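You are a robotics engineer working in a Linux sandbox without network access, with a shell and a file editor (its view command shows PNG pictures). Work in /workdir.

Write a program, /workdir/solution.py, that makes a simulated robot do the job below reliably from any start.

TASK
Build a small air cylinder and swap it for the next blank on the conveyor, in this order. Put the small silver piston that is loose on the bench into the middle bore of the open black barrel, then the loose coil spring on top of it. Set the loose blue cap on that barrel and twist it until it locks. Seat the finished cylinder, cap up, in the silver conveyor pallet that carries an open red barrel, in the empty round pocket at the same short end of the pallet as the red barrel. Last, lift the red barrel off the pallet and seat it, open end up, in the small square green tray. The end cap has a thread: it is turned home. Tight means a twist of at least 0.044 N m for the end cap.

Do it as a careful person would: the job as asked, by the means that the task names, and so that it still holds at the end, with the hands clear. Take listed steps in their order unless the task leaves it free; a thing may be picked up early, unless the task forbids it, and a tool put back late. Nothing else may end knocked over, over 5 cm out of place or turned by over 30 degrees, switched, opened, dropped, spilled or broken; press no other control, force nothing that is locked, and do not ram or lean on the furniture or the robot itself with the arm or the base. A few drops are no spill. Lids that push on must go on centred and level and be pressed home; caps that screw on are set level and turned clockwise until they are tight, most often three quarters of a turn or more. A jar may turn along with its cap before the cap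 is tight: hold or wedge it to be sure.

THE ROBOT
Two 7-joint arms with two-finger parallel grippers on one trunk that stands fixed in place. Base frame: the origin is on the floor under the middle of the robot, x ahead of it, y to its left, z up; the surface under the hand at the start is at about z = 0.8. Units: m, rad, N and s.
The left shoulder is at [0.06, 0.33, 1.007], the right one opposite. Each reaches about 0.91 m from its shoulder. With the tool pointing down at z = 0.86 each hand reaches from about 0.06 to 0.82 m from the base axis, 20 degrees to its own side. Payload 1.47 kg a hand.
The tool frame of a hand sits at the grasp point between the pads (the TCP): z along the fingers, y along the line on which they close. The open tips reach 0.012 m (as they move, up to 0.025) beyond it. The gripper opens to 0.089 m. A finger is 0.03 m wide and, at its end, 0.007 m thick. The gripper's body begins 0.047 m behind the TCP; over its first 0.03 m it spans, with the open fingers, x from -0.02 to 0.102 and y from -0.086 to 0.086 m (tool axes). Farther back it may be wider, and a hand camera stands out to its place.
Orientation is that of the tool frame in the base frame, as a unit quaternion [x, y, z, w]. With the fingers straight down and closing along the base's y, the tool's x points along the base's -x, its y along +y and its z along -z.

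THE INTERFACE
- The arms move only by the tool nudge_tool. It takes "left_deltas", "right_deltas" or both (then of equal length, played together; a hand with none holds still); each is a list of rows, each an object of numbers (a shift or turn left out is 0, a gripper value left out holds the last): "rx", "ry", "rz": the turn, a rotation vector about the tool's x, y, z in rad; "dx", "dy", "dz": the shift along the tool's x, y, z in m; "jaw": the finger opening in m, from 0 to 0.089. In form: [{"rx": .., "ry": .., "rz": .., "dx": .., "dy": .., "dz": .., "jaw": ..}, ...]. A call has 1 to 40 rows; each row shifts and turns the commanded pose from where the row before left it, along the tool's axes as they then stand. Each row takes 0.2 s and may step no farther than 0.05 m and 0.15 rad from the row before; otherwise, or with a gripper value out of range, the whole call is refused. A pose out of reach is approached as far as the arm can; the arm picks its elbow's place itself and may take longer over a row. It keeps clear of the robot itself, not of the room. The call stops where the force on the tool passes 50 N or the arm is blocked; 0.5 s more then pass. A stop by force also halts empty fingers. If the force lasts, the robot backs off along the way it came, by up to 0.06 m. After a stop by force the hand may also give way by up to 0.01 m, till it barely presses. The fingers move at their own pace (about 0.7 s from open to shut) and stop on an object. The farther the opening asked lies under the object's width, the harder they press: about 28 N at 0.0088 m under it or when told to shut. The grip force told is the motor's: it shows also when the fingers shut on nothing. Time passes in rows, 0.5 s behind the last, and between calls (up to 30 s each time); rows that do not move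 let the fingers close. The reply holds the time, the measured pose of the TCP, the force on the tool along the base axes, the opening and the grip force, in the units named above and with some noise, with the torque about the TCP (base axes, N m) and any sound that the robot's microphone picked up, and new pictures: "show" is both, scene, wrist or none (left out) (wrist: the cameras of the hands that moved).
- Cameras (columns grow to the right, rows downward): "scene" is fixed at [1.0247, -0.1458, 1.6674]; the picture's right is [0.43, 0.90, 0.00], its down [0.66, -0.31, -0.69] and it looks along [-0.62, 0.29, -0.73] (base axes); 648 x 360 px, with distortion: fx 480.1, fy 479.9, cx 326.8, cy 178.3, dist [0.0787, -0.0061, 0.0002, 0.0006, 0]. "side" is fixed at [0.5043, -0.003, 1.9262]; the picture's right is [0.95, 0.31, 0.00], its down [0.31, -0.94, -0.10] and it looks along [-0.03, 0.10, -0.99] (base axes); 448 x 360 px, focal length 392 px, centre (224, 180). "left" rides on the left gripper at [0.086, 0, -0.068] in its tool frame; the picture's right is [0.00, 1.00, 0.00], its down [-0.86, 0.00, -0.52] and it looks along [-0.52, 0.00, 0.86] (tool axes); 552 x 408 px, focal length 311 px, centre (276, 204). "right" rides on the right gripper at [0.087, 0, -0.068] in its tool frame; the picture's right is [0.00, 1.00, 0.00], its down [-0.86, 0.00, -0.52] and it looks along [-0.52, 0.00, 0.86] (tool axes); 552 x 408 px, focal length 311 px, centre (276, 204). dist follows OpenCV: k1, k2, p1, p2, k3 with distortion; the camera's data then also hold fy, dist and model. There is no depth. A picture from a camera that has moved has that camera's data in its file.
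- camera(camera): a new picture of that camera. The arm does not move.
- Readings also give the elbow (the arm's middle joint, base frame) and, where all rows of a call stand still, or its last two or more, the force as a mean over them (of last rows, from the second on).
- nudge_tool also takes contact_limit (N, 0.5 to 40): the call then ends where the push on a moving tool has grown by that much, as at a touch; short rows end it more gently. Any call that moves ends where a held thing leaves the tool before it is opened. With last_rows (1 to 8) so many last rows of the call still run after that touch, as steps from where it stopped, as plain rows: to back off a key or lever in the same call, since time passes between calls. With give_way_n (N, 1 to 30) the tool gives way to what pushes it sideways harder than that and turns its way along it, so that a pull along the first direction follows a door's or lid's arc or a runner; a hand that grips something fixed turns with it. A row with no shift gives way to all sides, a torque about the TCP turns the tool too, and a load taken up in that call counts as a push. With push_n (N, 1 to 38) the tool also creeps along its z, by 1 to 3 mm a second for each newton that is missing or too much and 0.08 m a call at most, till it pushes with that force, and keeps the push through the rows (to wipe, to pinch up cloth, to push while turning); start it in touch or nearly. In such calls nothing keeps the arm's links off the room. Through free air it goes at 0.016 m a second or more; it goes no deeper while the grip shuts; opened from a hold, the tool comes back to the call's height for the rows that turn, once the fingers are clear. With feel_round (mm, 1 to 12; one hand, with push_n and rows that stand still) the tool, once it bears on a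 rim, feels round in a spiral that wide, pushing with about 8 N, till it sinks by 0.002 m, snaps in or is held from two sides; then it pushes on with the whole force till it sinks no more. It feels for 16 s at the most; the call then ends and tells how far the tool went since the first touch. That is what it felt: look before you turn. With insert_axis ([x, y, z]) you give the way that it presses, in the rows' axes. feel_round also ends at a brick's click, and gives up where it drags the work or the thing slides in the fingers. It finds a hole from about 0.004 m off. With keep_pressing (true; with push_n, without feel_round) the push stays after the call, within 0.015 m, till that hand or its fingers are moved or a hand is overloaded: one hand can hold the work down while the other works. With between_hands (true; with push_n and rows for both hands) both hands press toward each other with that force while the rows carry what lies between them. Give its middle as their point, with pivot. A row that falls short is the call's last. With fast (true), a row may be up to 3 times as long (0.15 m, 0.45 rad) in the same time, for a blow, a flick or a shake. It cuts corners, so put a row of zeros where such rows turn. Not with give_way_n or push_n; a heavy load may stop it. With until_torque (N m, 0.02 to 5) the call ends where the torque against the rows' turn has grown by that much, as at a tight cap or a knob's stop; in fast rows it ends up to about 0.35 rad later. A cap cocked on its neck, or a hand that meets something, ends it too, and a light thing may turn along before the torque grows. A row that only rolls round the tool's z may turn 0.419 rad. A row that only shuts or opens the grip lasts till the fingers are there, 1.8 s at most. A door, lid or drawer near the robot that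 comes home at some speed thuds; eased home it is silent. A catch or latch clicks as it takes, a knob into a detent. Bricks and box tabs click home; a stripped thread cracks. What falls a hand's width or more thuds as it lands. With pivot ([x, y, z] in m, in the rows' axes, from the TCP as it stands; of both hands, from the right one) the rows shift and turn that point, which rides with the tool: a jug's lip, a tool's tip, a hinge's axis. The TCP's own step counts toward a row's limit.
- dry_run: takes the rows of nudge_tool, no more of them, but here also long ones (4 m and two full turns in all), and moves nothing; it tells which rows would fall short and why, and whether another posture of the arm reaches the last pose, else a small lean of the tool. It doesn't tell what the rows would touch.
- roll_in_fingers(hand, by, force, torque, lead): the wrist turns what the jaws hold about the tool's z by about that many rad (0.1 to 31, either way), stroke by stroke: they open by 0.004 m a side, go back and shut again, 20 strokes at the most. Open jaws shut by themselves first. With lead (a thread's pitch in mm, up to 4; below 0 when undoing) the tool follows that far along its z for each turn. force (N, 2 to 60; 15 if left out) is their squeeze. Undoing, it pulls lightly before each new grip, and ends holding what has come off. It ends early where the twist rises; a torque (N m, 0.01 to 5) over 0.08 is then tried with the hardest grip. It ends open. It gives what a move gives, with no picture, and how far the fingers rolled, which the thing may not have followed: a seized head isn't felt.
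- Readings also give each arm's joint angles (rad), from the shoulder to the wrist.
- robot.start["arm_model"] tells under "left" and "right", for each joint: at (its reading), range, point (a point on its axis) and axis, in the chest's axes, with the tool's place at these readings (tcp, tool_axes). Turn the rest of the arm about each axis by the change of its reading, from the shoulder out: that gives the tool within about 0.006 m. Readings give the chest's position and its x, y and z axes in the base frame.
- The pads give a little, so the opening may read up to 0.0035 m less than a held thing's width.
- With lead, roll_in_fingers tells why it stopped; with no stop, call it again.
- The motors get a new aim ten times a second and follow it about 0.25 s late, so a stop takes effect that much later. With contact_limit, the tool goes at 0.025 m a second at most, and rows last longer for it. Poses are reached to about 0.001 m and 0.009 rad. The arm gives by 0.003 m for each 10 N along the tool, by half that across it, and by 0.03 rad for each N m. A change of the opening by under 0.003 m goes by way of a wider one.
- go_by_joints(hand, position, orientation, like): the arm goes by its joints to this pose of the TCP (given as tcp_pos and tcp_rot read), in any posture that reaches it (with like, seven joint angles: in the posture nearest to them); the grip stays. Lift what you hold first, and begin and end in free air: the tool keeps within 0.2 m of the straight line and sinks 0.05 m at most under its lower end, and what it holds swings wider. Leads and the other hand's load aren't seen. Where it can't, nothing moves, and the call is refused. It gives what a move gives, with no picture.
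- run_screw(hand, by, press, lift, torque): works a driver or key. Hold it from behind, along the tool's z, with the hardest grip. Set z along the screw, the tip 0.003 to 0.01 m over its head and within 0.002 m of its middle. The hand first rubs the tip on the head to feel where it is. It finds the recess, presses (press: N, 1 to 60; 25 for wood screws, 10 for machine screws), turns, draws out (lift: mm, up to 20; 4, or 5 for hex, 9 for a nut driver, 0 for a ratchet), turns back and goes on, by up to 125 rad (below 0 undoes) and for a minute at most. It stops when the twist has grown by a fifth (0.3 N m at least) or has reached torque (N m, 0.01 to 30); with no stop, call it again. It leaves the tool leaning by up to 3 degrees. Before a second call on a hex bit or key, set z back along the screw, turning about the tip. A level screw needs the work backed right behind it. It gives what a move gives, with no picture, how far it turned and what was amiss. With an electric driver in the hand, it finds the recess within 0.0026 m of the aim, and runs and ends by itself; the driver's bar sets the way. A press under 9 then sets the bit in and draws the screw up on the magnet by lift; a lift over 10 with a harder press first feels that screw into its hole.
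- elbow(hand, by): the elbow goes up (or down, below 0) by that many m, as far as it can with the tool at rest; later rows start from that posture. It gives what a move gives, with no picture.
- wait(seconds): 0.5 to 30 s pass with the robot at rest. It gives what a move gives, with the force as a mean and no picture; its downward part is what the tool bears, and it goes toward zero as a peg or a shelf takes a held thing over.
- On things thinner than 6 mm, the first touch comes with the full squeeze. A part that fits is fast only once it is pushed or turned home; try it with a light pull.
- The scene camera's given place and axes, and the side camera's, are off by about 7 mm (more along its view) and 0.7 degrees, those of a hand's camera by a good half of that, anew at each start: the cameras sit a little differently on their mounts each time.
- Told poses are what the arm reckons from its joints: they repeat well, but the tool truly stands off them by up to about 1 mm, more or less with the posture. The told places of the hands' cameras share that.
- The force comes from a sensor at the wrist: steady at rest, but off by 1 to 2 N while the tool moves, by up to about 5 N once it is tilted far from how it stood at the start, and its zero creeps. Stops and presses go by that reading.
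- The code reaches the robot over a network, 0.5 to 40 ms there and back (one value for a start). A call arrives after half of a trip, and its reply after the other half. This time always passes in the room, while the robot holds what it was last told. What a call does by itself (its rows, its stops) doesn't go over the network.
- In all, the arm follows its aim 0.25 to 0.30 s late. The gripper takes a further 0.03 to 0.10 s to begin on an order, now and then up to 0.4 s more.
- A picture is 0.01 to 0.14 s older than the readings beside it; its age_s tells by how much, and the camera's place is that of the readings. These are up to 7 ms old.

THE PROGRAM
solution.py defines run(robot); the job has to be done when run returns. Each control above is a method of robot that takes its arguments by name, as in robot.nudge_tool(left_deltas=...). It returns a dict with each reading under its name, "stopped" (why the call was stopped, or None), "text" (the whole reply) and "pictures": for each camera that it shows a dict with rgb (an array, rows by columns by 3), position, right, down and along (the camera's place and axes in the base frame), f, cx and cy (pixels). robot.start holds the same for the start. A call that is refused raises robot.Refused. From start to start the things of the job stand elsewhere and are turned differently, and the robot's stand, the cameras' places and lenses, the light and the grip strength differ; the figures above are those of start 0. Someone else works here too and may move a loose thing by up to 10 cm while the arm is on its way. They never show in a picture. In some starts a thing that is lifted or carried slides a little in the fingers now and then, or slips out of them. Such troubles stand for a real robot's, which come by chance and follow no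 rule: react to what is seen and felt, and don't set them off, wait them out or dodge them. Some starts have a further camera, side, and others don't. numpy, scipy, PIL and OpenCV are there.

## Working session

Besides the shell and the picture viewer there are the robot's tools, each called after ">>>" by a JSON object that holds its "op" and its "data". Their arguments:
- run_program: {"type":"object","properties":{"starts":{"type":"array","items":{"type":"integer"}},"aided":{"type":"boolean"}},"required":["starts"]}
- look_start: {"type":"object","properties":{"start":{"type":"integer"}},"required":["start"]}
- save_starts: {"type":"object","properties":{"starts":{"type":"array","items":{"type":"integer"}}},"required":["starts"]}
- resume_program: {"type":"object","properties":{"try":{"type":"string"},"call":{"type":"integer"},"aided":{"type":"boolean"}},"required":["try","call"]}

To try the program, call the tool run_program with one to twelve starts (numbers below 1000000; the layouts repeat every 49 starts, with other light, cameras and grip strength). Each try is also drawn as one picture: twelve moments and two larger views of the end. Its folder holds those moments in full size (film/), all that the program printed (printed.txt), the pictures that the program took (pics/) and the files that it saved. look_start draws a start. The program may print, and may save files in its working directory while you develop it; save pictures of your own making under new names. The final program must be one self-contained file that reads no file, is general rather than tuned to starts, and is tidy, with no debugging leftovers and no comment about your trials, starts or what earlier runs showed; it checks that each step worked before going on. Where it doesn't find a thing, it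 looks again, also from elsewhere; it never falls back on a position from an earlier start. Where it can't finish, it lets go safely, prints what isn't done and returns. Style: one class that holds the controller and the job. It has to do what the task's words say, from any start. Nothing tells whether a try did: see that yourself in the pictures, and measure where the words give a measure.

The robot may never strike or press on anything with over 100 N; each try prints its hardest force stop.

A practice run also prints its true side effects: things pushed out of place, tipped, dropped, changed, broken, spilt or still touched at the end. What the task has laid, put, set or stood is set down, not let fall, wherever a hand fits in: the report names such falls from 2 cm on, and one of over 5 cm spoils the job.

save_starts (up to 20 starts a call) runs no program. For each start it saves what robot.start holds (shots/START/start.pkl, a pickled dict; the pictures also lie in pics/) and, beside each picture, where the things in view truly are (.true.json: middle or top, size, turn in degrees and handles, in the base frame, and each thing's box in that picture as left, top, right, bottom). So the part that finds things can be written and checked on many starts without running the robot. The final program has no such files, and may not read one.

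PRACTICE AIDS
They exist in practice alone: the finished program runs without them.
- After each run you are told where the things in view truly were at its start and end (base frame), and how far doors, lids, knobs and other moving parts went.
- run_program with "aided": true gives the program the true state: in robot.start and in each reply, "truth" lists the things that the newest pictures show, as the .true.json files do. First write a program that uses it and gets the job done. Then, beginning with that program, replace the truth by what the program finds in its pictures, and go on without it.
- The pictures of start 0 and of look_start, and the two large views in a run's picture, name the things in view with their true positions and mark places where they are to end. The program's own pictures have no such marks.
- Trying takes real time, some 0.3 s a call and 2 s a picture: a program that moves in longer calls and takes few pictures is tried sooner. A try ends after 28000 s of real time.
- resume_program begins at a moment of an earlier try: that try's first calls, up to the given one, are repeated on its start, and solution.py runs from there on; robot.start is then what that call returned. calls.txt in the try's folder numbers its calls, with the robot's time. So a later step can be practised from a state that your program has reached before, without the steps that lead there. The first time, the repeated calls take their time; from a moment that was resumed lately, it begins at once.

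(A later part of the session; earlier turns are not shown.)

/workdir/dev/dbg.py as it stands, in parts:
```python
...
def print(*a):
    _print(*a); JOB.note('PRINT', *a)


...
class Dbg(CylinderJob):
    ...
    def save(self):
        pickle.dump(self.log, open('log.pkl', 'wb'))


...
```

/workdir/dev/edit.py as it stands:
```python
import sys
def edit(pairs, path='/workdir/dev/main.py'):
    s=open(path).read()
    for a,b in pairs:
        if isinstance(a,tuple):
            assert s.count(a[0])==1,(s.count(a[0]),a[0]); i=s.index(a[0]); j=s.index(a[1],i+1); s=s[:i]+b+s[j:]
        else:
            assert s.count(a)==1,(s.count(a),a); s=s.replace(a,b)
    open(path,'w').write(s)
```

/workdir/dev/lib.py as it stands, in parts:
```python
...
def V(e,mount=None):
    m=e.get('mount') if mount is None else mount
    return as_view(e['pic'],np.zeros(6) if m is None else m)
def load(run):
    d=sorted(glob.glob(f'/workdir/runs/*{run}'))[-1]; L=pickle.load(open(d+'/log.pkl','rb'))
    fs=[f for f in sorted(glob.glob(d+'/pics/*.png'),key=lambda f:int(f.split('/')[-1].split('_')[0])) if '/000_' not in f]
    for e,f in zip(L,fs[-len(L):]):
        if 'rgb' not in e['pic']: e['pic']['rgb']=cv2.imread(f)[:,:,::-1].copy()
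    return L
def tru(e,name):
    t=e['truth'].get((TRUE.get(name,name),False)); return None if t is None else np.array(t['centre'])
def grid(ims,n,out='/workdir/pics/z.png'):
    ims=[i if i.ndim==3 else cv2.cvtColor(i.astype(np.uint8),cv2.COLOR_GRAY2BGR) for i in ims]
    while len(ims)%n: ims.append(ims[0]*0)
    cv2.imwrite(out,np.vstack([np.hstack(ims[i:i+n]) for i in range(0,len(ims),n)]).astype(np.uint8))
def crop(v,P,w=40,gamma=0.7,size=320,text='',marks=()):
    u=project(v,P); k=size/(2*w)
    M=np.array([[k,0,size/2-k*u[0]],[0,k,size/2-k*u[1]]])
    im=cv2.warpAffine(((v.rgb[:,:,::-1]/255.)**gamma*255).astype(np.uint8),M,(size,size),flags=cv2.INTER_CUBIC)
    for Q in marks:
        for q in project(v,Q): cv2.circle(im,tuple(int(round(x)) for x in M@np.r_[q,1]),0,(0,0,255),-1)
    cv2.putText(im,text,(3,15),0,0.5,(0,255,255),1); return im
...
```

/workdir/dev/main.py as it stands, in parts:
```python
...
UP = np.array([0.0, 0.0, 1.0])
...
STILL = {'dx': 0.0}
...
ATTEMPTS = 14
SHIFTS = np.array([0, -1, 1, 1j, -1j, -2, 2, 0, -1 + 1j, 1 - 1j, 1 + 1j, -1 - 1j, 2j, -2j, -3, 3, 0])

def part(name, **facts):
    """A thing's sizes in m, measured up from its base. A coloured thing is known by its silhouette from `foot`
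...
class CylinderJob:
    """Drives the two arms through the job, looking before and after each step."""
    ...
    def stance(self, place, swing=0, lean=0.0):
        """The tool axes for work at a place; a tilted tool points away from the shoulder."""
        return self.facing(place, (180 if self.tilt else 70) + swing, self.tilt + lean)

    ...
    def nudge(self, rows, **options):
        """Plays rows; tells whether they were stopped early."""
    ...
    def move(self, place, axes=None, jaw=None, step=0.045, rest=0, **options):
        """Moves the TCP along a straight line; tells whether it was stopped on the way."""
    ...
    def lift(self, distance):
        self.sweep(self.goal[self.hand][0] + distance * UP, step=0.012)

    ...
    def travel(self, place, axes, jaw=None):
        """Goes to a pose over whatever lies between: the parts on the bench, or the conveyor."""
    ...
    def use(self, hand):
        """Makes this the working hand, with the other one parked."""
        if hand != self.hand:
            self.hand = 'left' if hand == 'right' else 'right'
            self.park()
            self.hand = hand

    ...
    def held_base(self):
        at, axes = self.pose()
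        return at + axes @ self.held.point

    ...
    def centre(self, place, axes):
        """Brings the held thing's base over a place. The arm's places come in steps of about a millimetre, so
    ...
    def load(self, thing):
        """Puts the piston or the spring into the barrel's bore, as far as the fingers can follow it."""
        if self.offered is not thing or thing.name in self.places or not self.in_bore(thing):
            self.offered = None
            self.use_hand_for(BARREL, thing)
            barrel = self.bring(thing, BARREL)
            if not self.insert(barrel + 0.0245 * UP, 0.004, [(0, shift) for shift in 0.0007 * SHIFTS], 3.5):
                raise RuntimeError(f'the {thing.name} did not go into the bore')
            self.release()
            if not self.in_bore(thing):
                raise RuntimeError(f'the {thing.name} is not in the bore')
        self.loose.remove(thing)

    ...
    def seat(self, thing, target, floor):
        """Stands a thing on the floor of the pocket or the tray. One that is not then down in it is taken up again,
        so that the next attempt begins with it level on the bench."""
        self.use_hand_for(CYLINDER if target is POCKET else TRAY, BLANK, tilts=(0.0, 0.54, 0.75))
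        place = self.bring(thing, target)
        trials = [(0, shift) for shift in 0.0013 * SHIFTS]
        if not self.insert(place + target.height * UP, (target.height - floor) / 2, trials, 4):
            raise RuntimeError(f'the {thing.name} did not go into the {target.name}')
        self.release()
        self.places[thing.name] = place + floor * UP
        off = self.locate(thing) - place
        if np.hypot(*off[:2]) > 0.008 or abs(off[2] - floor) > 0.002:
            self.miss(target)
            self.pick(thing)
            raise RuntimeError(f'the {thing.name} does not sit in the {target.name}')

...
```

```bash
cd /workdir; awk '/STEP/{n++} n==5' runs/032_start20/say.txt | grep -v " look \|NOW" | cut -c1-150 | head -60; echo; awk '/STEP/{n++} n==1' runs/032_start22/say.txt | grep -v " look " | cut -c1-150 | head -50
```

```text
 359.5 STEP call 236 right
 359.5    overview of [0.7232 0.1576 0.9615] 60
 369.4    found red barrel [0.7168 0.1597 0.9654] off [5.8 1.7] tilt 0
 383.4 mount [ 0.3 -4.4  0.2 -3.3  6.9  0.4] [ 0.4707 -0.1756  0.8   ] 0.9333
 396.6    top 0.0265
 397.4    located red barrel [0.7114 0.1586 0.9651] [('red barrel', 1.0), ('red barrel', 1.0)] off [0.4 0.6] tilt 0
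 401.5    located pocket [0.7115 0.225  0.9651] [('pocket', 0.86)] off [0.5 1. ] tilt None
 407.2    located cylinder [ 0.4707 -0.1755  0.8   ] [('cylinder', 1.0)] off [0.7 0.5] tilt 0
 415.5 PICKED cylinder call 273 left [0.4688, -0.1731, 0.8579] F [0.5, 0.8, -1.1] jaw 0.0395 27.7 
 421.3    SLIDE [0. 0. 0.] true-believed [0.6 0.1 0. ] tilt 0
 424.8    centred in 1 [-0.1  0.1]
 427.2    PECK cylinder True z 172.3 drift [-0.   0.2] F [-0.1, 0.5, 0.7] call 280
 427.2    SLIDE [0. 0. 0.] true-believed [ 0.5 -0.1  0.2] tilt 1
 430.5    centred in 2 [0.2 0.1]
 434.1    PECK cylinder True z 171.8 drift [0.6 0.4] F [0.7, 0.5, 0.8] call 285
 434.1    SLIDE [0. 0. 0.] true-believed [ 0.2 -0.6 -0.3] tilt 1
 436.3    centred in 1 [-0.2 -0.1]
 439.8    PECK cylinder True z 172.0 drift [-0.3 -0.3] F [-0.1, 0.4, 0.3] call 289
 439.8    SLIDE [0. 0. 0.] true-believed [ 0.5 -0.4 -0.5] tilt 0
 442.0    centred in 1 [0.  0.2]
 445.3    PECK cylinder True z 172.2 drift [ 0.2 -0.1] F [0.4, 0.7, 0.8] call 293
 445.3    SLIDE [0. 0. 0.] true-believed [ 0.5 -0.5  0.3] tilt 1
 448.7    centred in 2 [-0.  -0.1]
 452.2    PECK cylinder True z 172.2 drift [ 0.  -0.1] F [0.7, 0.5, 0.6] call 298
 452.2    SLIDE [0. 0. 0.] true-believed [ 0.3 -0.1  0.3] tilt 1
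 456.9    centred in 3 [ 0.1 -0.1]
 460.5    PECK cylinder True z 171.9 drift [ 0.5 -0. ] F [0.4, 0.3, 0.4] call 304
 460.5    SLIDE [0. 0. 0.] true-believed [ 0.6 -0.3  0.6] tilt 1
 465.1    centred in 3 [0.1 0. ]
 468.7    PECK cylinder True z 172.0 drift [0.4 0.6] F [0.0, 0.2, 0.7] call 310
 468.7    SLIDE [0. 0. 0.] true-believed [ 0.6 -0.2  0.5] tilt 1
 472.1    centred in 2 [-0.1 -0.1]
 475.7    PECK cylinder True z 171.8 drift [-0.3  0.2] F [-0.2, 0.3, 0.6] call 315
 475.7    SLIDE [0. 0. 0.] true-believed [ 0.8 -0.2 -0.3] tilt 1
 479.1    centred in 2 [-0.   0.1]
 482.7    PECK cylinder True z 172.0 drift [-0.2 -0.7] F [0.2, 0.8, 0.4] call 320
 482.7    SLIDE [0. 0. 0.] true-believed [ 0.2 -0.2 -0.5] tilt 0
 484.8    centred in 1 [ 0.1 -0.2]
 488.6    PECK cylinder True z 171.9 drift [ 0.1 -0.1] F [0.5, 0.8, 0.1] call 324
 488.6    SLIDE [0. 0. 0.] true-believed [ 0.9  0.1 -0.4] tilt 0
 492.0    centred in 2 [-0.  0.]
 495.5    PECK cylinder True z 172.1 drift [ 0.5 -0.3] F [0.3, 0.8, 0.1] call 329
 495.5    SLIDE [0. 0. 0.] true-believed [ 1.  -0.2  0.4] tilt 0
 500.1    centred in 3 [0.1 0.2]
 503.6    PECK cylinder True z 172.1 drift [0.4 0. ] F [0.9, 0.6, 0.8] call 335
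 503.6    SLIDE [0. 0. 0.] true-believed [ 0.2 -0.5  0.4] tilt 1
 511.8    centred in 6 [0.1 0.1]
 515.5    PECK cylinder True z 171.9 drift [0.2 0.5] F [0.2, 0.4, 0.1] call 344
 515.5    SLIDE [0. 0. 0.] true-believed [ 0.7  0.1 -0.4] tilt 1
 524.9    centred in 7 [-0.2  0. ]
 528.4    PECK cylinder True z 172.1 drift [0.5 0. ] F [0.8, 0.4, 0.5] call 354
 528.4    SLIDE [0. 0. 0.] true-believed [ 0.6 -0.5 -0.6] tilt 0
 535.4    centred in 5 [-0. -0.]
 539.1    PECK cylinder True z 172.0 drift [-0.8  0. ] F [0.1, 0.5, 0.4] call 362
 539.1    SLIDE [0. 0. 0.] true-believed [0.1 0.4 0.5] tilt 0
 542.4    centred in 2 [0.1 0.2]
 546.0    PECK cylinder True z 172.4 drift [0.  0.4] F [0.0, 1.0, 0.6] call 367
 546.0    SLIDE [0. 0. 0.] true-believed [0.6 0.2 0.1] tilt 1
 549.5    centred in 2 [ 0.1 -0.1]
 552.9    PECK cylinder True z 172.1 drift [0.1 0. ] F [0.4, 0.1, 0.7] call 372

   0.0 STEP call 0 None
   0.0    overview of [ 0.3927 -0.0865  0.8   ] 60
   7.5    found black barrel [ 0.3926 -0.0867  0.8   ] off [-1.4  1.3] tilt 0
   7.5    overview of [0.2785 0.0283 0.8   ] 60
  11.6    found piston [0.2817 0.0296 0.8   ] off [-1.3  0.6] tilt 0
  25.1 mount [ 0.9  2.1 -0.9 -0.  -1.9  1. ] [ 0.3942 -0.0875  0.8   ] 0.9262
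  30.6    located black barrel [ 0.3942 -0.0876  0.8   ] [('black barrel', 0.96)] off [0.2 0.4] tilt 0
  36.5    way True 0.3708
  55.7    located piston [0.2835 0.0292 0.8   ] [('relief', 0.0), ('piston', 0.33), ('spring', 0.2)] off [0.5 0.2] tilt 0
  64.1 PICKED piston call 44 right [0.2829, 0.0287, 0.8426] F [0.2, 0.1, -0.1] jaw 0.0079 22.7 
  70.4    centred in 1 [0.  0.1]
  72.8    PECK piston True z 23.0 drift [1.2 0.6] F [0.4, 0.2, 0.4] call 50
  76.0    centred in 2 [-0.2  0.2]
  78.1    PECK piston True z 23.0 drift [0.3 0.9] F [0.1, 0.0, 0.5] call 54
  81.3    centred in 2 [-0.1  0.1]
  83.3    PECK piston True z 23.3 drift [0.1 0.2] F [0.4, 0.1, 0.8] call 58
  86.5    centred in 2 [-0.1 -0.1]
  88.4    PECK piston True z 23.2 drift [0.2 0. ] F [0.2, 0.5, 0.9] call 62
  96.4    centred in 6 [0.1 0. ]
  98.2    PECK piston True z 22.9 drift [0.  0.2] F [0.2, 0.2, 0.3] call 70
 101.4    centred in 2 [ 0.1 -0.1]
 103.6    PECK piston True z 23.0 drift [ 0.3 -0.1] F [0.1, 0.4, 1.0] call 74
 106.8    centred in 2 [-0.   0.2]
 108.8    PECK piston True z 23.1 drift [0.4 0.2] F [0.3, 0.3, 0.6] call 78
 115.6    centred in 5 [ 0.2 -0. ]
 117.5    PECK piston True z 23.1 drift [ 0. -0.] F [0.2, 0.3, 0.3] call 85
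 119.4    centred in 1 [-0. -0.]
 121.5    PECK piston True z 22.9 drift [0.7 0.5] F [0.2, -0.1, 0.6] call 88
 125.8    centred in 3 [-0.1 -0.1]
 127.8    PECK piston True z 23.1 drift [0.  0.4] F [0.2, 0.1, 0.2] call 93
 132.1    centred in 3 [0.  0.2]
 134.2    PECK piston True z 23.0 drift [0.8 0.6] F [0.3, 0.1, 0.5] call 98
 137.3    centred in 2 [-0.2  0.2]
 139.4    PECK piston True z 23.0 drift [-0.2  0.5] F [0.2, 0.5, 0.0] call 102
 142.6    centred in 2 [-0.   0.2]
 144.8    PECK piston True z 23.1 drift [0.4 0.6] F [0.1, 0.0, 0.7] call 106
 148.0    centred in 2 [-0.   0.1]
 149.8    PECK piston True z 23.1 drift [0.2 0.1] F [0.4, 0.3, 0.3] call 110
 152.9    centred in 2 [ 0.  -0.1]
 154.9    PECK piston True z 22.9 drift [ 0.1 -0.1] F [0.1, 0.1, 0.5] call 114
 158.1    centred in 2 [-0. -0.]
 160.0    PECK piston True z 23.0 drift [0.1 0.8] F [0.2, 0.3, 0.5] call 118
 164.4    centred in 3 [ 0.2 -0.1]
 167.5    PECK piston True z 18.4 drift [-0.  -0.1] F [0.0, 0.3, 1.0] call 123
 171.7       NOW small piston [0.393, -0.088, 0.813] tilt 0 was [0.283, 0.029, 0.811]
 171.7    located black barrel [ 0.3937 -0.0876  0.8   ] [('black barrel', 0.98)] off [-0.3  0.4] tilt 0
 179.7    top 0.0138
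 181.9    located black barrel [ 0.3939 -0.0877  0.8   ] [('black barrel', 0.96)] off [-0.1  0.3] tilt 0
 181.9    in bore True 1.2816
```

```bash
cd /workdir; awk '/STEP/{n++} n==3' runs/032_start28/say.txt | grep -v " look \|centred" | cut -c1-150 | head -60
```

```text
 174.8 STEP call 121 right
 174.8    overview of [ 0.3778 -0.25    0.8   ] 150
 180.3    found cap [ 0.3776 -0.2498  0.8   ] off [-0.4  0.2] tilt 0
 185.4    located black barrel [ 0.4109 -0.082   0.8   ] [('black barrel', 0.96)] off [-0.1 -0. ] tilt 0
 192.6    way True 0.0691
 199.1    located cap [ 0.3779 -0.25    0.8   ] [('cap', 1.0)] off [-0.1 -0. ] tilt 0
 207.2 PICKED cap call 140 right [0.377, -0.2499, 0.8348] F [-0.1, 0.1, 0.1] jaw 0.0393 26.0 
 214.9    PECK cap True z 24.5 drift [ 0.1 -0.3] F [-0.1, 0.0, 0.4] call 146
 219.0       NOW end cap [0.411, -0.083, 0.829] tilt 0 was [0.378, -0.25, 0.804]
 219.0    located cylinder [ 0.4118 -0.0829  0.8   ] [('cylinder', 1.0)] off [ 0.8 -0.9] tilt 0
 245.1    top 4.4364
 261.2    PECK cap True z 25.4 drift [0.6 0.7] F [-0.1, -0.3, 1.0] call 174
 272.9    PECK cap True z 25.6 drift [0.3 0.5] F [-0.1, 0.1, 0.6] call 183
 279.8    PECK cap True z 25.6 drift [0.3 0. ] F [0.2, 0.0, 0.7] call 188
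 285.8    PECK cap True z 25.5 drift [0.6 0.3] F [0.2, 0.2, 0.5] call 192
 291.2    PECK cap True z 25.8 drift [0.3 0.7] F [0.3, -0.3, 0.6] call 196
 297.1    PECK cap True z 25.4 drift [-0.  -0.3] F [0.2, 0.1, 0.6] call 200
 303.3    PECK cap True z 25.5 drift [0.1 0.1] F [-0.1, 0.0, 0.9] call 204
 311.5    PECK cap True z 25.4 drift [-0.1 -0.1] F [0.3, 0.0, 0.6] call 210
 318.8    PECK cap True z 25.5 drift [0.4 0.6] F [0.3, -0.1, 0.9] call 215
 324.2    PECK cap True z 25.4 drift [0.7 0.2] F [0.0, 0.0, 0.8] call 219
 329.9    PECK cap True z 25.5 drift [-0.5  0.3] F [0.5, 0.3, 0.7] call 223
 332.6 PRINT Trouble: the cap did not find the notches.
 334.7       NOW end cap [0.409, -0.082, 0.829] tilt 6 was [0.411, -0.083, 0.829]
 334.7    located cylinder [ 0.4103 -0.0821  0.8   ] [('cylinder', 0.85)] off [1.3 0.9] tilt 0
 362.4    top 4.6364
 374.8    PECK cap True z 25.5 drift [0.6 0.5] F [0.2, -0.2, 0.9] call 250
 381.0    PECK cap True z 25.4 drift [0.3 0.4] F [0.2, -0.2, 1.2] call 254
 388.1    PECK cap True z 25.4 drift [ 0.2 -0.3] F [0.2, 0.0, 0.9] call 259
 395.2    PECK cap True z 25.5 drift [0.6 0.9] F [0.1, 0.2, 0.9] call 264
 399.7    PECK cap True z 25.5 drift [ 0.  -0.5] F [0.4, 0.0, 0.8] call 267
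 406.7    PECK cap True z 25.4 drift [0.1 0.3] F [0.1, -0.2, 0.7] call 272
 416.2    PECK cap True z 25.4 drift [0.5 0.3] F [0.2, -0.3, 0.6] call 279
 425.6    PECK cap True z 25.3 drift [0.1 0.6] F [0.3, -0.4, 1.1] call 286
 436.4    PECK cap True z 25.4 drift [0.5 0.4] F [0.1, 0.0, 0.3] call 294
 441.9    PECK cap True z 25.5 drift [0.1 0.4] F [0.2, -0.3, 0.7] call 298
 451.0    PECK cap True z 25.7 drift [-0.3 -0.3] F [0.3, -0.1, 1.1] call 305
 453.7 PRINT Trouble: the cap did not find the notches.
 455.8       NOW end cap [0.409, -0.082, 0.829] tilt 0 was [0.409, -0.082, 0.829]
 455.8    located cylinder [ 0.4103 -0.0822  0.8   ] [('cylinder', 1.0)] off [ 0.3 -0.2] tilt 0
 483.7    top 4.4364
 497.1    PECK cap True z 22.1 drift [-0.2  0.3] F [0.2, -0.1, 0.7] call 332
 504.9    top 1.2364
```

```bash
cd /workdir/dev; cat > t.py <<'E'
from lib import *
L=load('032_start20'); ims=[]
for i,e in enumerate(L):
    if e['tag'].startswith('follow') and e['held'][0]=='cylinder':
        at,ax=e['pose']; b=at+ax@e['held'][1]
        p=e['truth'][('pallet 07 front left pocket',True)]
        print(i,'believed',((b-[0.711,0.224,0.9646])*1000).round(1),'true cyl',((tru(e,'cylinder')-[0.711,0.224,0.977])*1000).round(0),'pocket',p['top'],p.get('size'),'red',tru(e,'red barrel'))
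        ims.append(crop(V(e),np.array([0.711,0.224,0.975]),75,0.7,300,str(i)))
grid(ims[:20],5)
E
python t.py
```

```text
53 believed [ 0.4  0.9 28.9] true cyl [ 1.  1. 29.] pocket [0.711, 0.224, 0.965] [0.042, 0.042] red [0.71 0.16 0.98]
54 believed [0.5 1.1 7.7] true cyl [1. 1. 8.] pocket [0.711, 0.224, 0.965] [0.042, 0.042] red [0.71 0.16 0.98]
55 believed [-0.2  1.6  7.2] true cyl [0. 1. 7.] pocket [0.711, 0.224, 0.965] [0.042, 0.042] red [0.71 0.16 0.98]
56 believed [1.5 0.4 7.4] true cyl [2. 0. 7.] pocket [0.711, 0.224, 0.965] [0.042, 0.042] red [0.71 0.16 0.98]
57 believed [ 0.5 -0.5  7.6] true cyl [ 1. -1.  8.] pocket [0.711, 0.224, 0.965] [0.042, 0.042] red [0.71 0.16 0.98]
58 believed [0.7 2.1 7.6] true cyl [1. 2. 8.] pocket [0.711, 0.224, 0.965] [0.042, 0.042] red [0.71 0.16 0.98]
59 believed [-1.6  1.3  7.3] true cyl [-1.  1.  8.] pocket [0.711, 0.224, 0.965] [0.042, 0.042] red [0.71 0.16 0.98]
60 believed [3.4 1.2 7.4] true cyl [4. 1. 8.] pocket [0.711, 0.224, 0.965] [0.042, 0.042] red [0.71 0.16 0.98]
61 believed [0.2 1.2 7.2] true cyl [1. 1. 7.] pocket [0.711, 0.224, 0.965] [0.042, 0.042] red [0.71 0.16 0.98]
62 believed [-1.2 -0.8  7.4] true cyl [-1. -1.  7.] pocket [0.711, 0.224, 0.965] [0.042, 0.042] red [0.71 0.16 0.98]
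63 believed [2.1 1.9 7.3] true cyl [3. 2. 7.] pocket [0.711, 0.224, 0.965] [0.042, 0.042] red [0.71 0.16 0.98]
64 believed [ 2.  -0.8  7.5] true cyl [ 3. -1.  8.] pocket [0.711, 0.224, 0.965] [0.042, 0.042] red [0.71 0.16 0.98]
65 believed [-0.2  2.5  7.5] true cyl [0. 2. 8.] pocket [0.711, 0.224, 0.965] [0.042, 0.042] red [0.71 0.16 0.98]
66 believed [ 0.3 -1.1  7.3] true cyl [ 1. -1.  7.] pocket [0.711, 0.224, 0.965] [0.042, 0.042] red [0.71 0.16 0.98]
67 believed [1.4 3.5 7.5] true cyl [2. 3. 7.] pocket [0.711, 0.224, 0.965] [0.042, 0.042] red [0.71 0.16 0.98]
68 believed [-4.1  1.6  7.4] true cyl [-4.  2.  8.] pocket [0.711, 0.224, 0.965] [0.042, 0.042] red [0.71 0.16 0.98]
69 believed [4.4 0.8 7.8] true cyl [5. 1. 8.] pocket [0.711, 0.224, 0.965] [0.042, 0.042] red [0.71 0.16 0.98]
70 believed [0.6 1.  7.5] true cyl [1. 1. 8.] pocket [0.711, 0.224, 0.965] [0.042, 0.042] red [0.71 0.16 0.98]
73 believed [-0.7  1.2 30. ] true cyl [-1.  1. 30.] pocket [0.711, 0.224, 0.965] [0.042, 0.042] red [0.71 0.16 0.98]
74 believed [-0.2  0.7  2.2] true cyl [0. 1. 2.] pocket [0.711, 0.224, 0.965] [0.042, 0.042] red [0.71 0.16 0.98]
```

```bash
cd /workdir/dev; cat > t.py <<'E'
import glob,re,numpy as np
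np.set_printoptions(precision=2,suppress=True,linewidth=200)
S=[]
for d in sorted(glob.glob('/workdir/runs/02[3-9]*')+glob.glob('/workdir/runs/03*')):
    cur=None;c=None
    try: T=open(d+'/say.txt')
    except Exception: continue
    for l in T:
        if 'PICKED' in l or '  top' in l: cur=[]; S.append((d.split('/')[-1],cur))
        if 'centred in' in l: c=(int(l.split('centred in')[1].split()[0]),np.array(l.split('[')[1].split(']')[0].split(),float))
        if 'PECK' in l and c is not None and cur is not None:
            dr=np.array(l.split('drift [')[1].split(']')[0].split(),float)
            if np.abs(dr).max()<3: cur.append((l.split('PECK ')[1].split()[0],c[0],c[1],dr))
            c=None
A=[];R=[]
for n,s in S:
    if len(s)>=5:
        D=np.array([x[3] for x in s]); print(n,s[0][0],len(s),'mean',D.mean(0),'sd',D.std(0))
        A+=list(D); R+=list(D-D.mean(0))
print(np.sqrt(np.mean(np.square(A),0)),np.std(R,0))
for k in range(0,8):
    D=np.array([x[3] for n,s in S for x in s if x[1]==k])
    if len(D): print(k,len(D),np.sqrt(np.mean(D**2,0)),D.mean(0))
E
python t.py
```

```text
Traceback (most recent call last):
  File "/workdir/dev/t.py", line 12, in <module>
    dr=np.array(l.split('drift [')[1].split(']')[0].split(),float)
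                ~~~~~~~~~~~~~~~~~~^^^
IndexError: list index out of range
```

```bash
cd /workdir/dev; sed -i "s/if 'PECK' in l and c is not None/if 'drift [' in l and c is not None/" t.py; python t.py
```

```text
026_start8 piston 8 mean [0.41 0.14] sd [0.24 0.3 ]
030_start11 spring 8 mean [0.2  0.23] sd [0.43 0.33]
030_start11 red 7 mean [ 0.26 -0.19] sd [0.36 0.58]
030_start21 cap 7 mean [ 0.19 -0.11] sd [0.27 0.3 ]
030_start21 cylinder 17 mean [0.01 0.06] sd [0.37 0.26]
030_start36 red 17 mean [ 0.35 -0.27] sd [0.27 0.22]
032_start20 spring 5 mean [ 0.36 -0.06] sd [0.2  0.37]
032_start20 cylinder 17 mean [0.11 0.04] sd [0.36 0.31]
032_start22 piston 17 mean [0.27 0.31] sd [0.34 0.32]
032_start24 cap 5 mean [ 0.02 -0.04] sd [0.34 0.24]
032_start28 cap 11 mean [0.25 0.27] sd [0.34 0.32]
032_start28 cap 11 mean [0.25 0.25] sd [0.27 0.41]
[0.41 0.39] [0.33 0.33]
0 17 [0.41 0.32] [0.14 0.18]
1 55 [0.42 0.41] [ 0.23 -0.05]
2 92 [0.39 0.38] [0.24 0.12]
3 55 [0.38 0.39] [0.18 0.07]
4 30 [0.4  0.38] [0.15 0.  ]
5 20 [0.33 0.29] [0.13 0.13]
6 15 [0.45 0.35] [-0.05  0.01]
7 5 [0.38 0.33] [0.04 0.04]
```

```bash
cd /workdir/dev; cat > e14.py <<'E'


def run(robot):
    global JOB
    J = JOB = Dbg(robot)
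    rng = np.random.default_rng(0)
    J.use('right')
    out = []
    for spot_ in ([0.394, -0.088, 0.93], [0.33, -0.25, 0.93]):
        p = np.array(spot_)
        J.travel(p, J.stance(p), 0.02)
        J.held = SimpleNamespace(thing=part('x', width=0.0), swing=0, point=np.array([0, 0, 0.032]))
        for k in range(24):
            aim = p + np.r_[rng.normal(0, 0.0008, 2), 0]
            CylinderJob.centre(J, aim, J.stance(p))
            b0 = J.held_base(); g, ga = J.goal[J.hand]; c0 = g + ga @ J.held.point
            row = [b0 - aim, c0 - aim]
            J.move(g - 0.004 * UP, step=0.001, contact_limit=3)
            row.append(J.held_base() - aim)
            J.nudge([STILL] * 3)
            row.append(J.held_base() - aim)
            J.lift(0.004)
            out.append(np.array(row)[:, :2].ravel() * 1000)
        J.held = None
    np.save('drift.npy', out)
E
cat main.py dbg.py e14.py > ../solution.py
```

```text
(no output)
```

>>> {"op": "run_program", "data": {"starts": [22], "aided": true}}

```text
start 22: the program ran to its end; ended at 308 s after 254 calls; force stops 0; side effects: none; picture: runs/033_start22/film.png
truly, at the start (base frame, m): small piston middle [0.283, 0.029, 0.811], turned 119.0 degrees; barrel black top [0.394, -0.088, 0.802], turned 85.0 degrees; coil spring middle [0.373, -0.301, 0.808], turned 35.0 degrees; narrow-bore barrel middle [0.394, -0.088, 0.812], turned 122.0 degrees; pallet 07 front left pocket top [0.711, 0.274, 0.965], turned -90.0 degrees; wide-bore barrel middle [0.711, 0.208, 0.977], turned -80.0 degrees; green sample tray top [0.515, -0.088, 0.804], turned 78.0 degrees; end cap middle [0.461, -0.2, 0.804], turned -90.0 degrees
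truly, at the end (base frame, m): small piston middle [0.283, 0.029, 0.811], turned 119.0 degrees; barrel black top [0.394, -0.088, 0.802], turned 85.0 degrees; coil spring middle [0.373, -0.301, 0.808], turned 35.0 degrees; narrow-bore barrel middle [0.394, -0.088, 0.812], turned 122.0 degrees; pallet 07 front left pocket top [0.711, 0.274, 0.965], turned -90.0 degrees; wide-bore barrel middle [0.711, 0.208, 0.977], turned -80.0 degrees; green sample tray top [0.515, -0.088, 0.804], turned 78.0 degrees; end cap middle [0.461, -0.2, 0.804], turned -90.0 degrees; green sample tray middle [0.515, -0.088, 0.805], turned 78.0 degrees; breaker box door middle [0.261, -0.083, 0.65], turned to 0.0 degrees (shut 0.0, open 100.0); relay module middle [0.631, -0.125, 0.821], turned -78.0 degrees; main switch middle [0.622, -0.453, 0.861], turned to 90.0 degrees (shut 0.0, open 90.0); belt direction switch middle [0.622, -0.527, 0.861], turned to 0.0 degrees (shut 0.0, open 90.0); right data plug middle [0.727, -0.345, 0.856], turned -90.0 degrees
truly, parts that move: breaker box door turns from 0 (shut) to 100 (open) degrees: 0 at the start, 0 to 0 on the way, 0 at the end; belt start button slides from 0 (shut) to 3 (open) mm: -0 at the start, -0 to -0 on the way, -0 at the end; main switch turns from 0 (shut) to 90 (open) degrees: 90 at the start, 90 to 90 on the way, 90 at the end; belt stop button slides from 0 (shut) to 3 (open) mm: -0 at the start, -0 to -0 on the way, -0 at the end; cap feed button slides from 0 (shut) to 3 (open) mm: -0 at the start, -0 to -0 on the way, -0 at the end; belt direction switch turns from 0 (shut) to 90 (open) degrees: 0 at the start, 0 to 0 on the way, 0 at the end
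```

```bash
cd /workdir; python - <<'E'
import numpy as np,glob
np.set_printoptions(precision=2,suppress=True,linewidth=200)
D=np.load(sorted(glob.glob('runs/*/drift.npy'))[-1])
print(D[:14])
for P in (D[:24],D[24:]):
    print('mean',P.mean(0),'sd',P.std(0))
    for a in (0,1): print('corr cmd vs after',np.corrcoef(P[:,2+a],P[:,4+a])[0,1].round(2),'after-cmd sd',(P[:,4+a]-P[:,2+a]).std().round(2))
E
```

```text
[[ 0.21  0.11 -0.05 -0.14  0.21  0.11  0.31  0.11]
 [-0.1   0.02 -0.46 -0.33 -0.4  -0.28 -0.4  -0.38]
 [-0.03 -0.06 -0.09 -0.26 -0.03 -0.06  0.07  0.04]
 [ 0.21 -0.08  0.    0.    0.41  0.02  0.51  0.12]
 [-0.08  0.19  0.    0.    0.02  0.29  0.02  0.29]
 [ 0.02  0.02  0.09 -0.22 -0.08  0.12 -0.08  0.22]
 [ 0.02 -0.08  0.15  0.21  0.02  0.22  0.2   0.26]
 [ 0.2   0.08  0.01 -0.07 -0.1  -0.12 -0.   -0.02]
 [-0.01  0.06  0.25 -0.37 -0.13 -0.2  -0.01 -0.04]
 [ 0.11 -0.12  0.55 -0.38  0.31 -0.32  0.41 -0.22]
 [ 0.04  0.03  0.44  0.23  0.04  0.03  0.14  0.13]
 [ 0.09 -0.1   0.37  0.18  0.23 -0.18  0.29 -0.2 ]
 [ 0.24  0.01  0.27  0.28  0.18  0.32  0.34  0.41]
 [-0.05 -0.08  0.11  0.37 -0.05  0.12  0.05  0.22]]
mean [0.1  0.03 0.11 0.11 0.07 0.06 0.14 0.13] sd [0.22 0.13 0.23 0.29 0.28 0.21 0.28 0.22]
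corr cmd vs after 0.54 after-cmd sd 0.24
corr cmd vs after 0.66 after-cmd sd 0.22
mean [-0.06  0.03  0.04  0.2  -0.03  0.04  0.02  0.11] sd [0.1  0.11 0.29 0.3  0.27 0.26 0.27 0.25]
corr cmd vs after 0.42 after-cmd sd 0.3
corr cmd vs after 0.49 after-cmd sd 0.28
```

```bash
cd /workdir/dev; cat > t.py <<'E'
import numpy as np
rng=np.random.default_rng(0)
OLD=np.array([0, -1, 1, 1j, -1j, -2, 2, 0, -1 + 1j, 1 - 1j, 1 + 1j, -1 - 1j, 2j, -2j, -3, 3, 0])
def sun(n): k=np.arange(n); return np.sqrt(k)*np.exp(2.4j*k)
def sim(P,sx,sy,c,N=40000):
    e=rng.normal(0,sx,N)+1j*rng.normal(0,sy,N)
    hit=np.abs(e[:,None]-P+rng.normal(0,.25,(N,len(P)))+1j*rng.normal(0,.25,(N,len(P))))<c
    ok=hit.any(1); return 'first %.2f mean %.1f fail %.3f'%(hit[:,0].mean(),np.where(ok,hit.argmax(1)+1,len(P)).mean(),1-ok.mean())
for name,sx,sy,c,old in (('piston',.45,.35,.55,.7),('piston',.6,.45,.5,.7),('pocket',.7,.7,.9,1.3),('pocket',1.,1.,.8,1.3)):
    print(name,'old',sim(OLD*old,sx,sy,c))
    for s in (.25,.3,.35,.45,.55,.65): print('   ',s,sim(sun(20)*s,sx,sy,c))
E
python t.py
```

```text
piston old first 0.49 mean 3.1 fail 0.023
    0.25 first 0.49 mean 2.9 fail 0.007
    0.3 first 0.49 mean 2.9 fail 0.006
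    0.35 first 0.49 mean 3.0 fail 0.017
    0.45 first 0.49 mean 3.7 fail 0.077
    0.55 first 0.49 mean 5.1 fail 0.169
    0.65 first 0.50 mean 6.4 fail 0.254
piston old first 0.31 mean 5.0 fail 0.081
    0.25 first 0.30 mean 5.4 fail 0.053
    0.3 first 0.31 mean 5.1 fail 0.041
    0.35 first 0.31 mean 5.1 fail 0.057
    0.45 first 0.31 mean 6.0 fail 0.151
    0.55 first 0.31 mean 7.5 fail 0.273
    0.65 first 0.31 mean 9.1 fail 0.386
pocket old first 0.52 mean 3.1 fail 0.017
    0.25 first 0.52 mean 3.8 fail 0.032
    0.3 first 0.52 mean 3.5 fail 0.019
    0.35 first 0.52 mean 3.2 fail 0.010
    0.45 first 0.51 mean 2.9 fail 0.003
    0.55 first 0.52 mean 2.7 fail 0.003
    0.65 first 0.52 mean 2.8 fail 0.012
pocket old first 0.26 mean 5.9 fail 0.108
    0.25 first 0.26 mean 8.6 fail 0.207
    0.3 first 0.26 mean 8.0 fail 0.163
    0.35 first 0.26 mean 7.4 fail 0.121
    0.45 first 0.26 mean 6.4 fail 0.068
    0.55 first 0.26 mean 5.8 fail 0.048
    0.65 first 0.26 mean 5.7 fail 0.063
```

```bash
cd /workdir/dev; cat > /tmp/e.py <<'E'
from edit import edit
edit([
("SHIFTS = np.array([0, -1, 1, 1j, -1j, -2, 2, 0, -1 + 1j, 1 - 1j, 1 + 1j, -1 - 1j, 2j, -2j, -3, 3, 0])",
 "SPIRAL = np.array([np.sqrt(k) * np.exp(2.4j * k) for k in (*range(20), 0)])"),
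("0.0007 * SHIFTS","0.0003 * SPIRAL"),("0.0013 * SHIFTS","0.00055 * SPIRAL"),
],'main.py')
E
PYTHONPATH=. python /tmp/e.py; cat main.py dbg.py > ../solution.py; cp main.py main_v6.py
```

```text
(no output)
```

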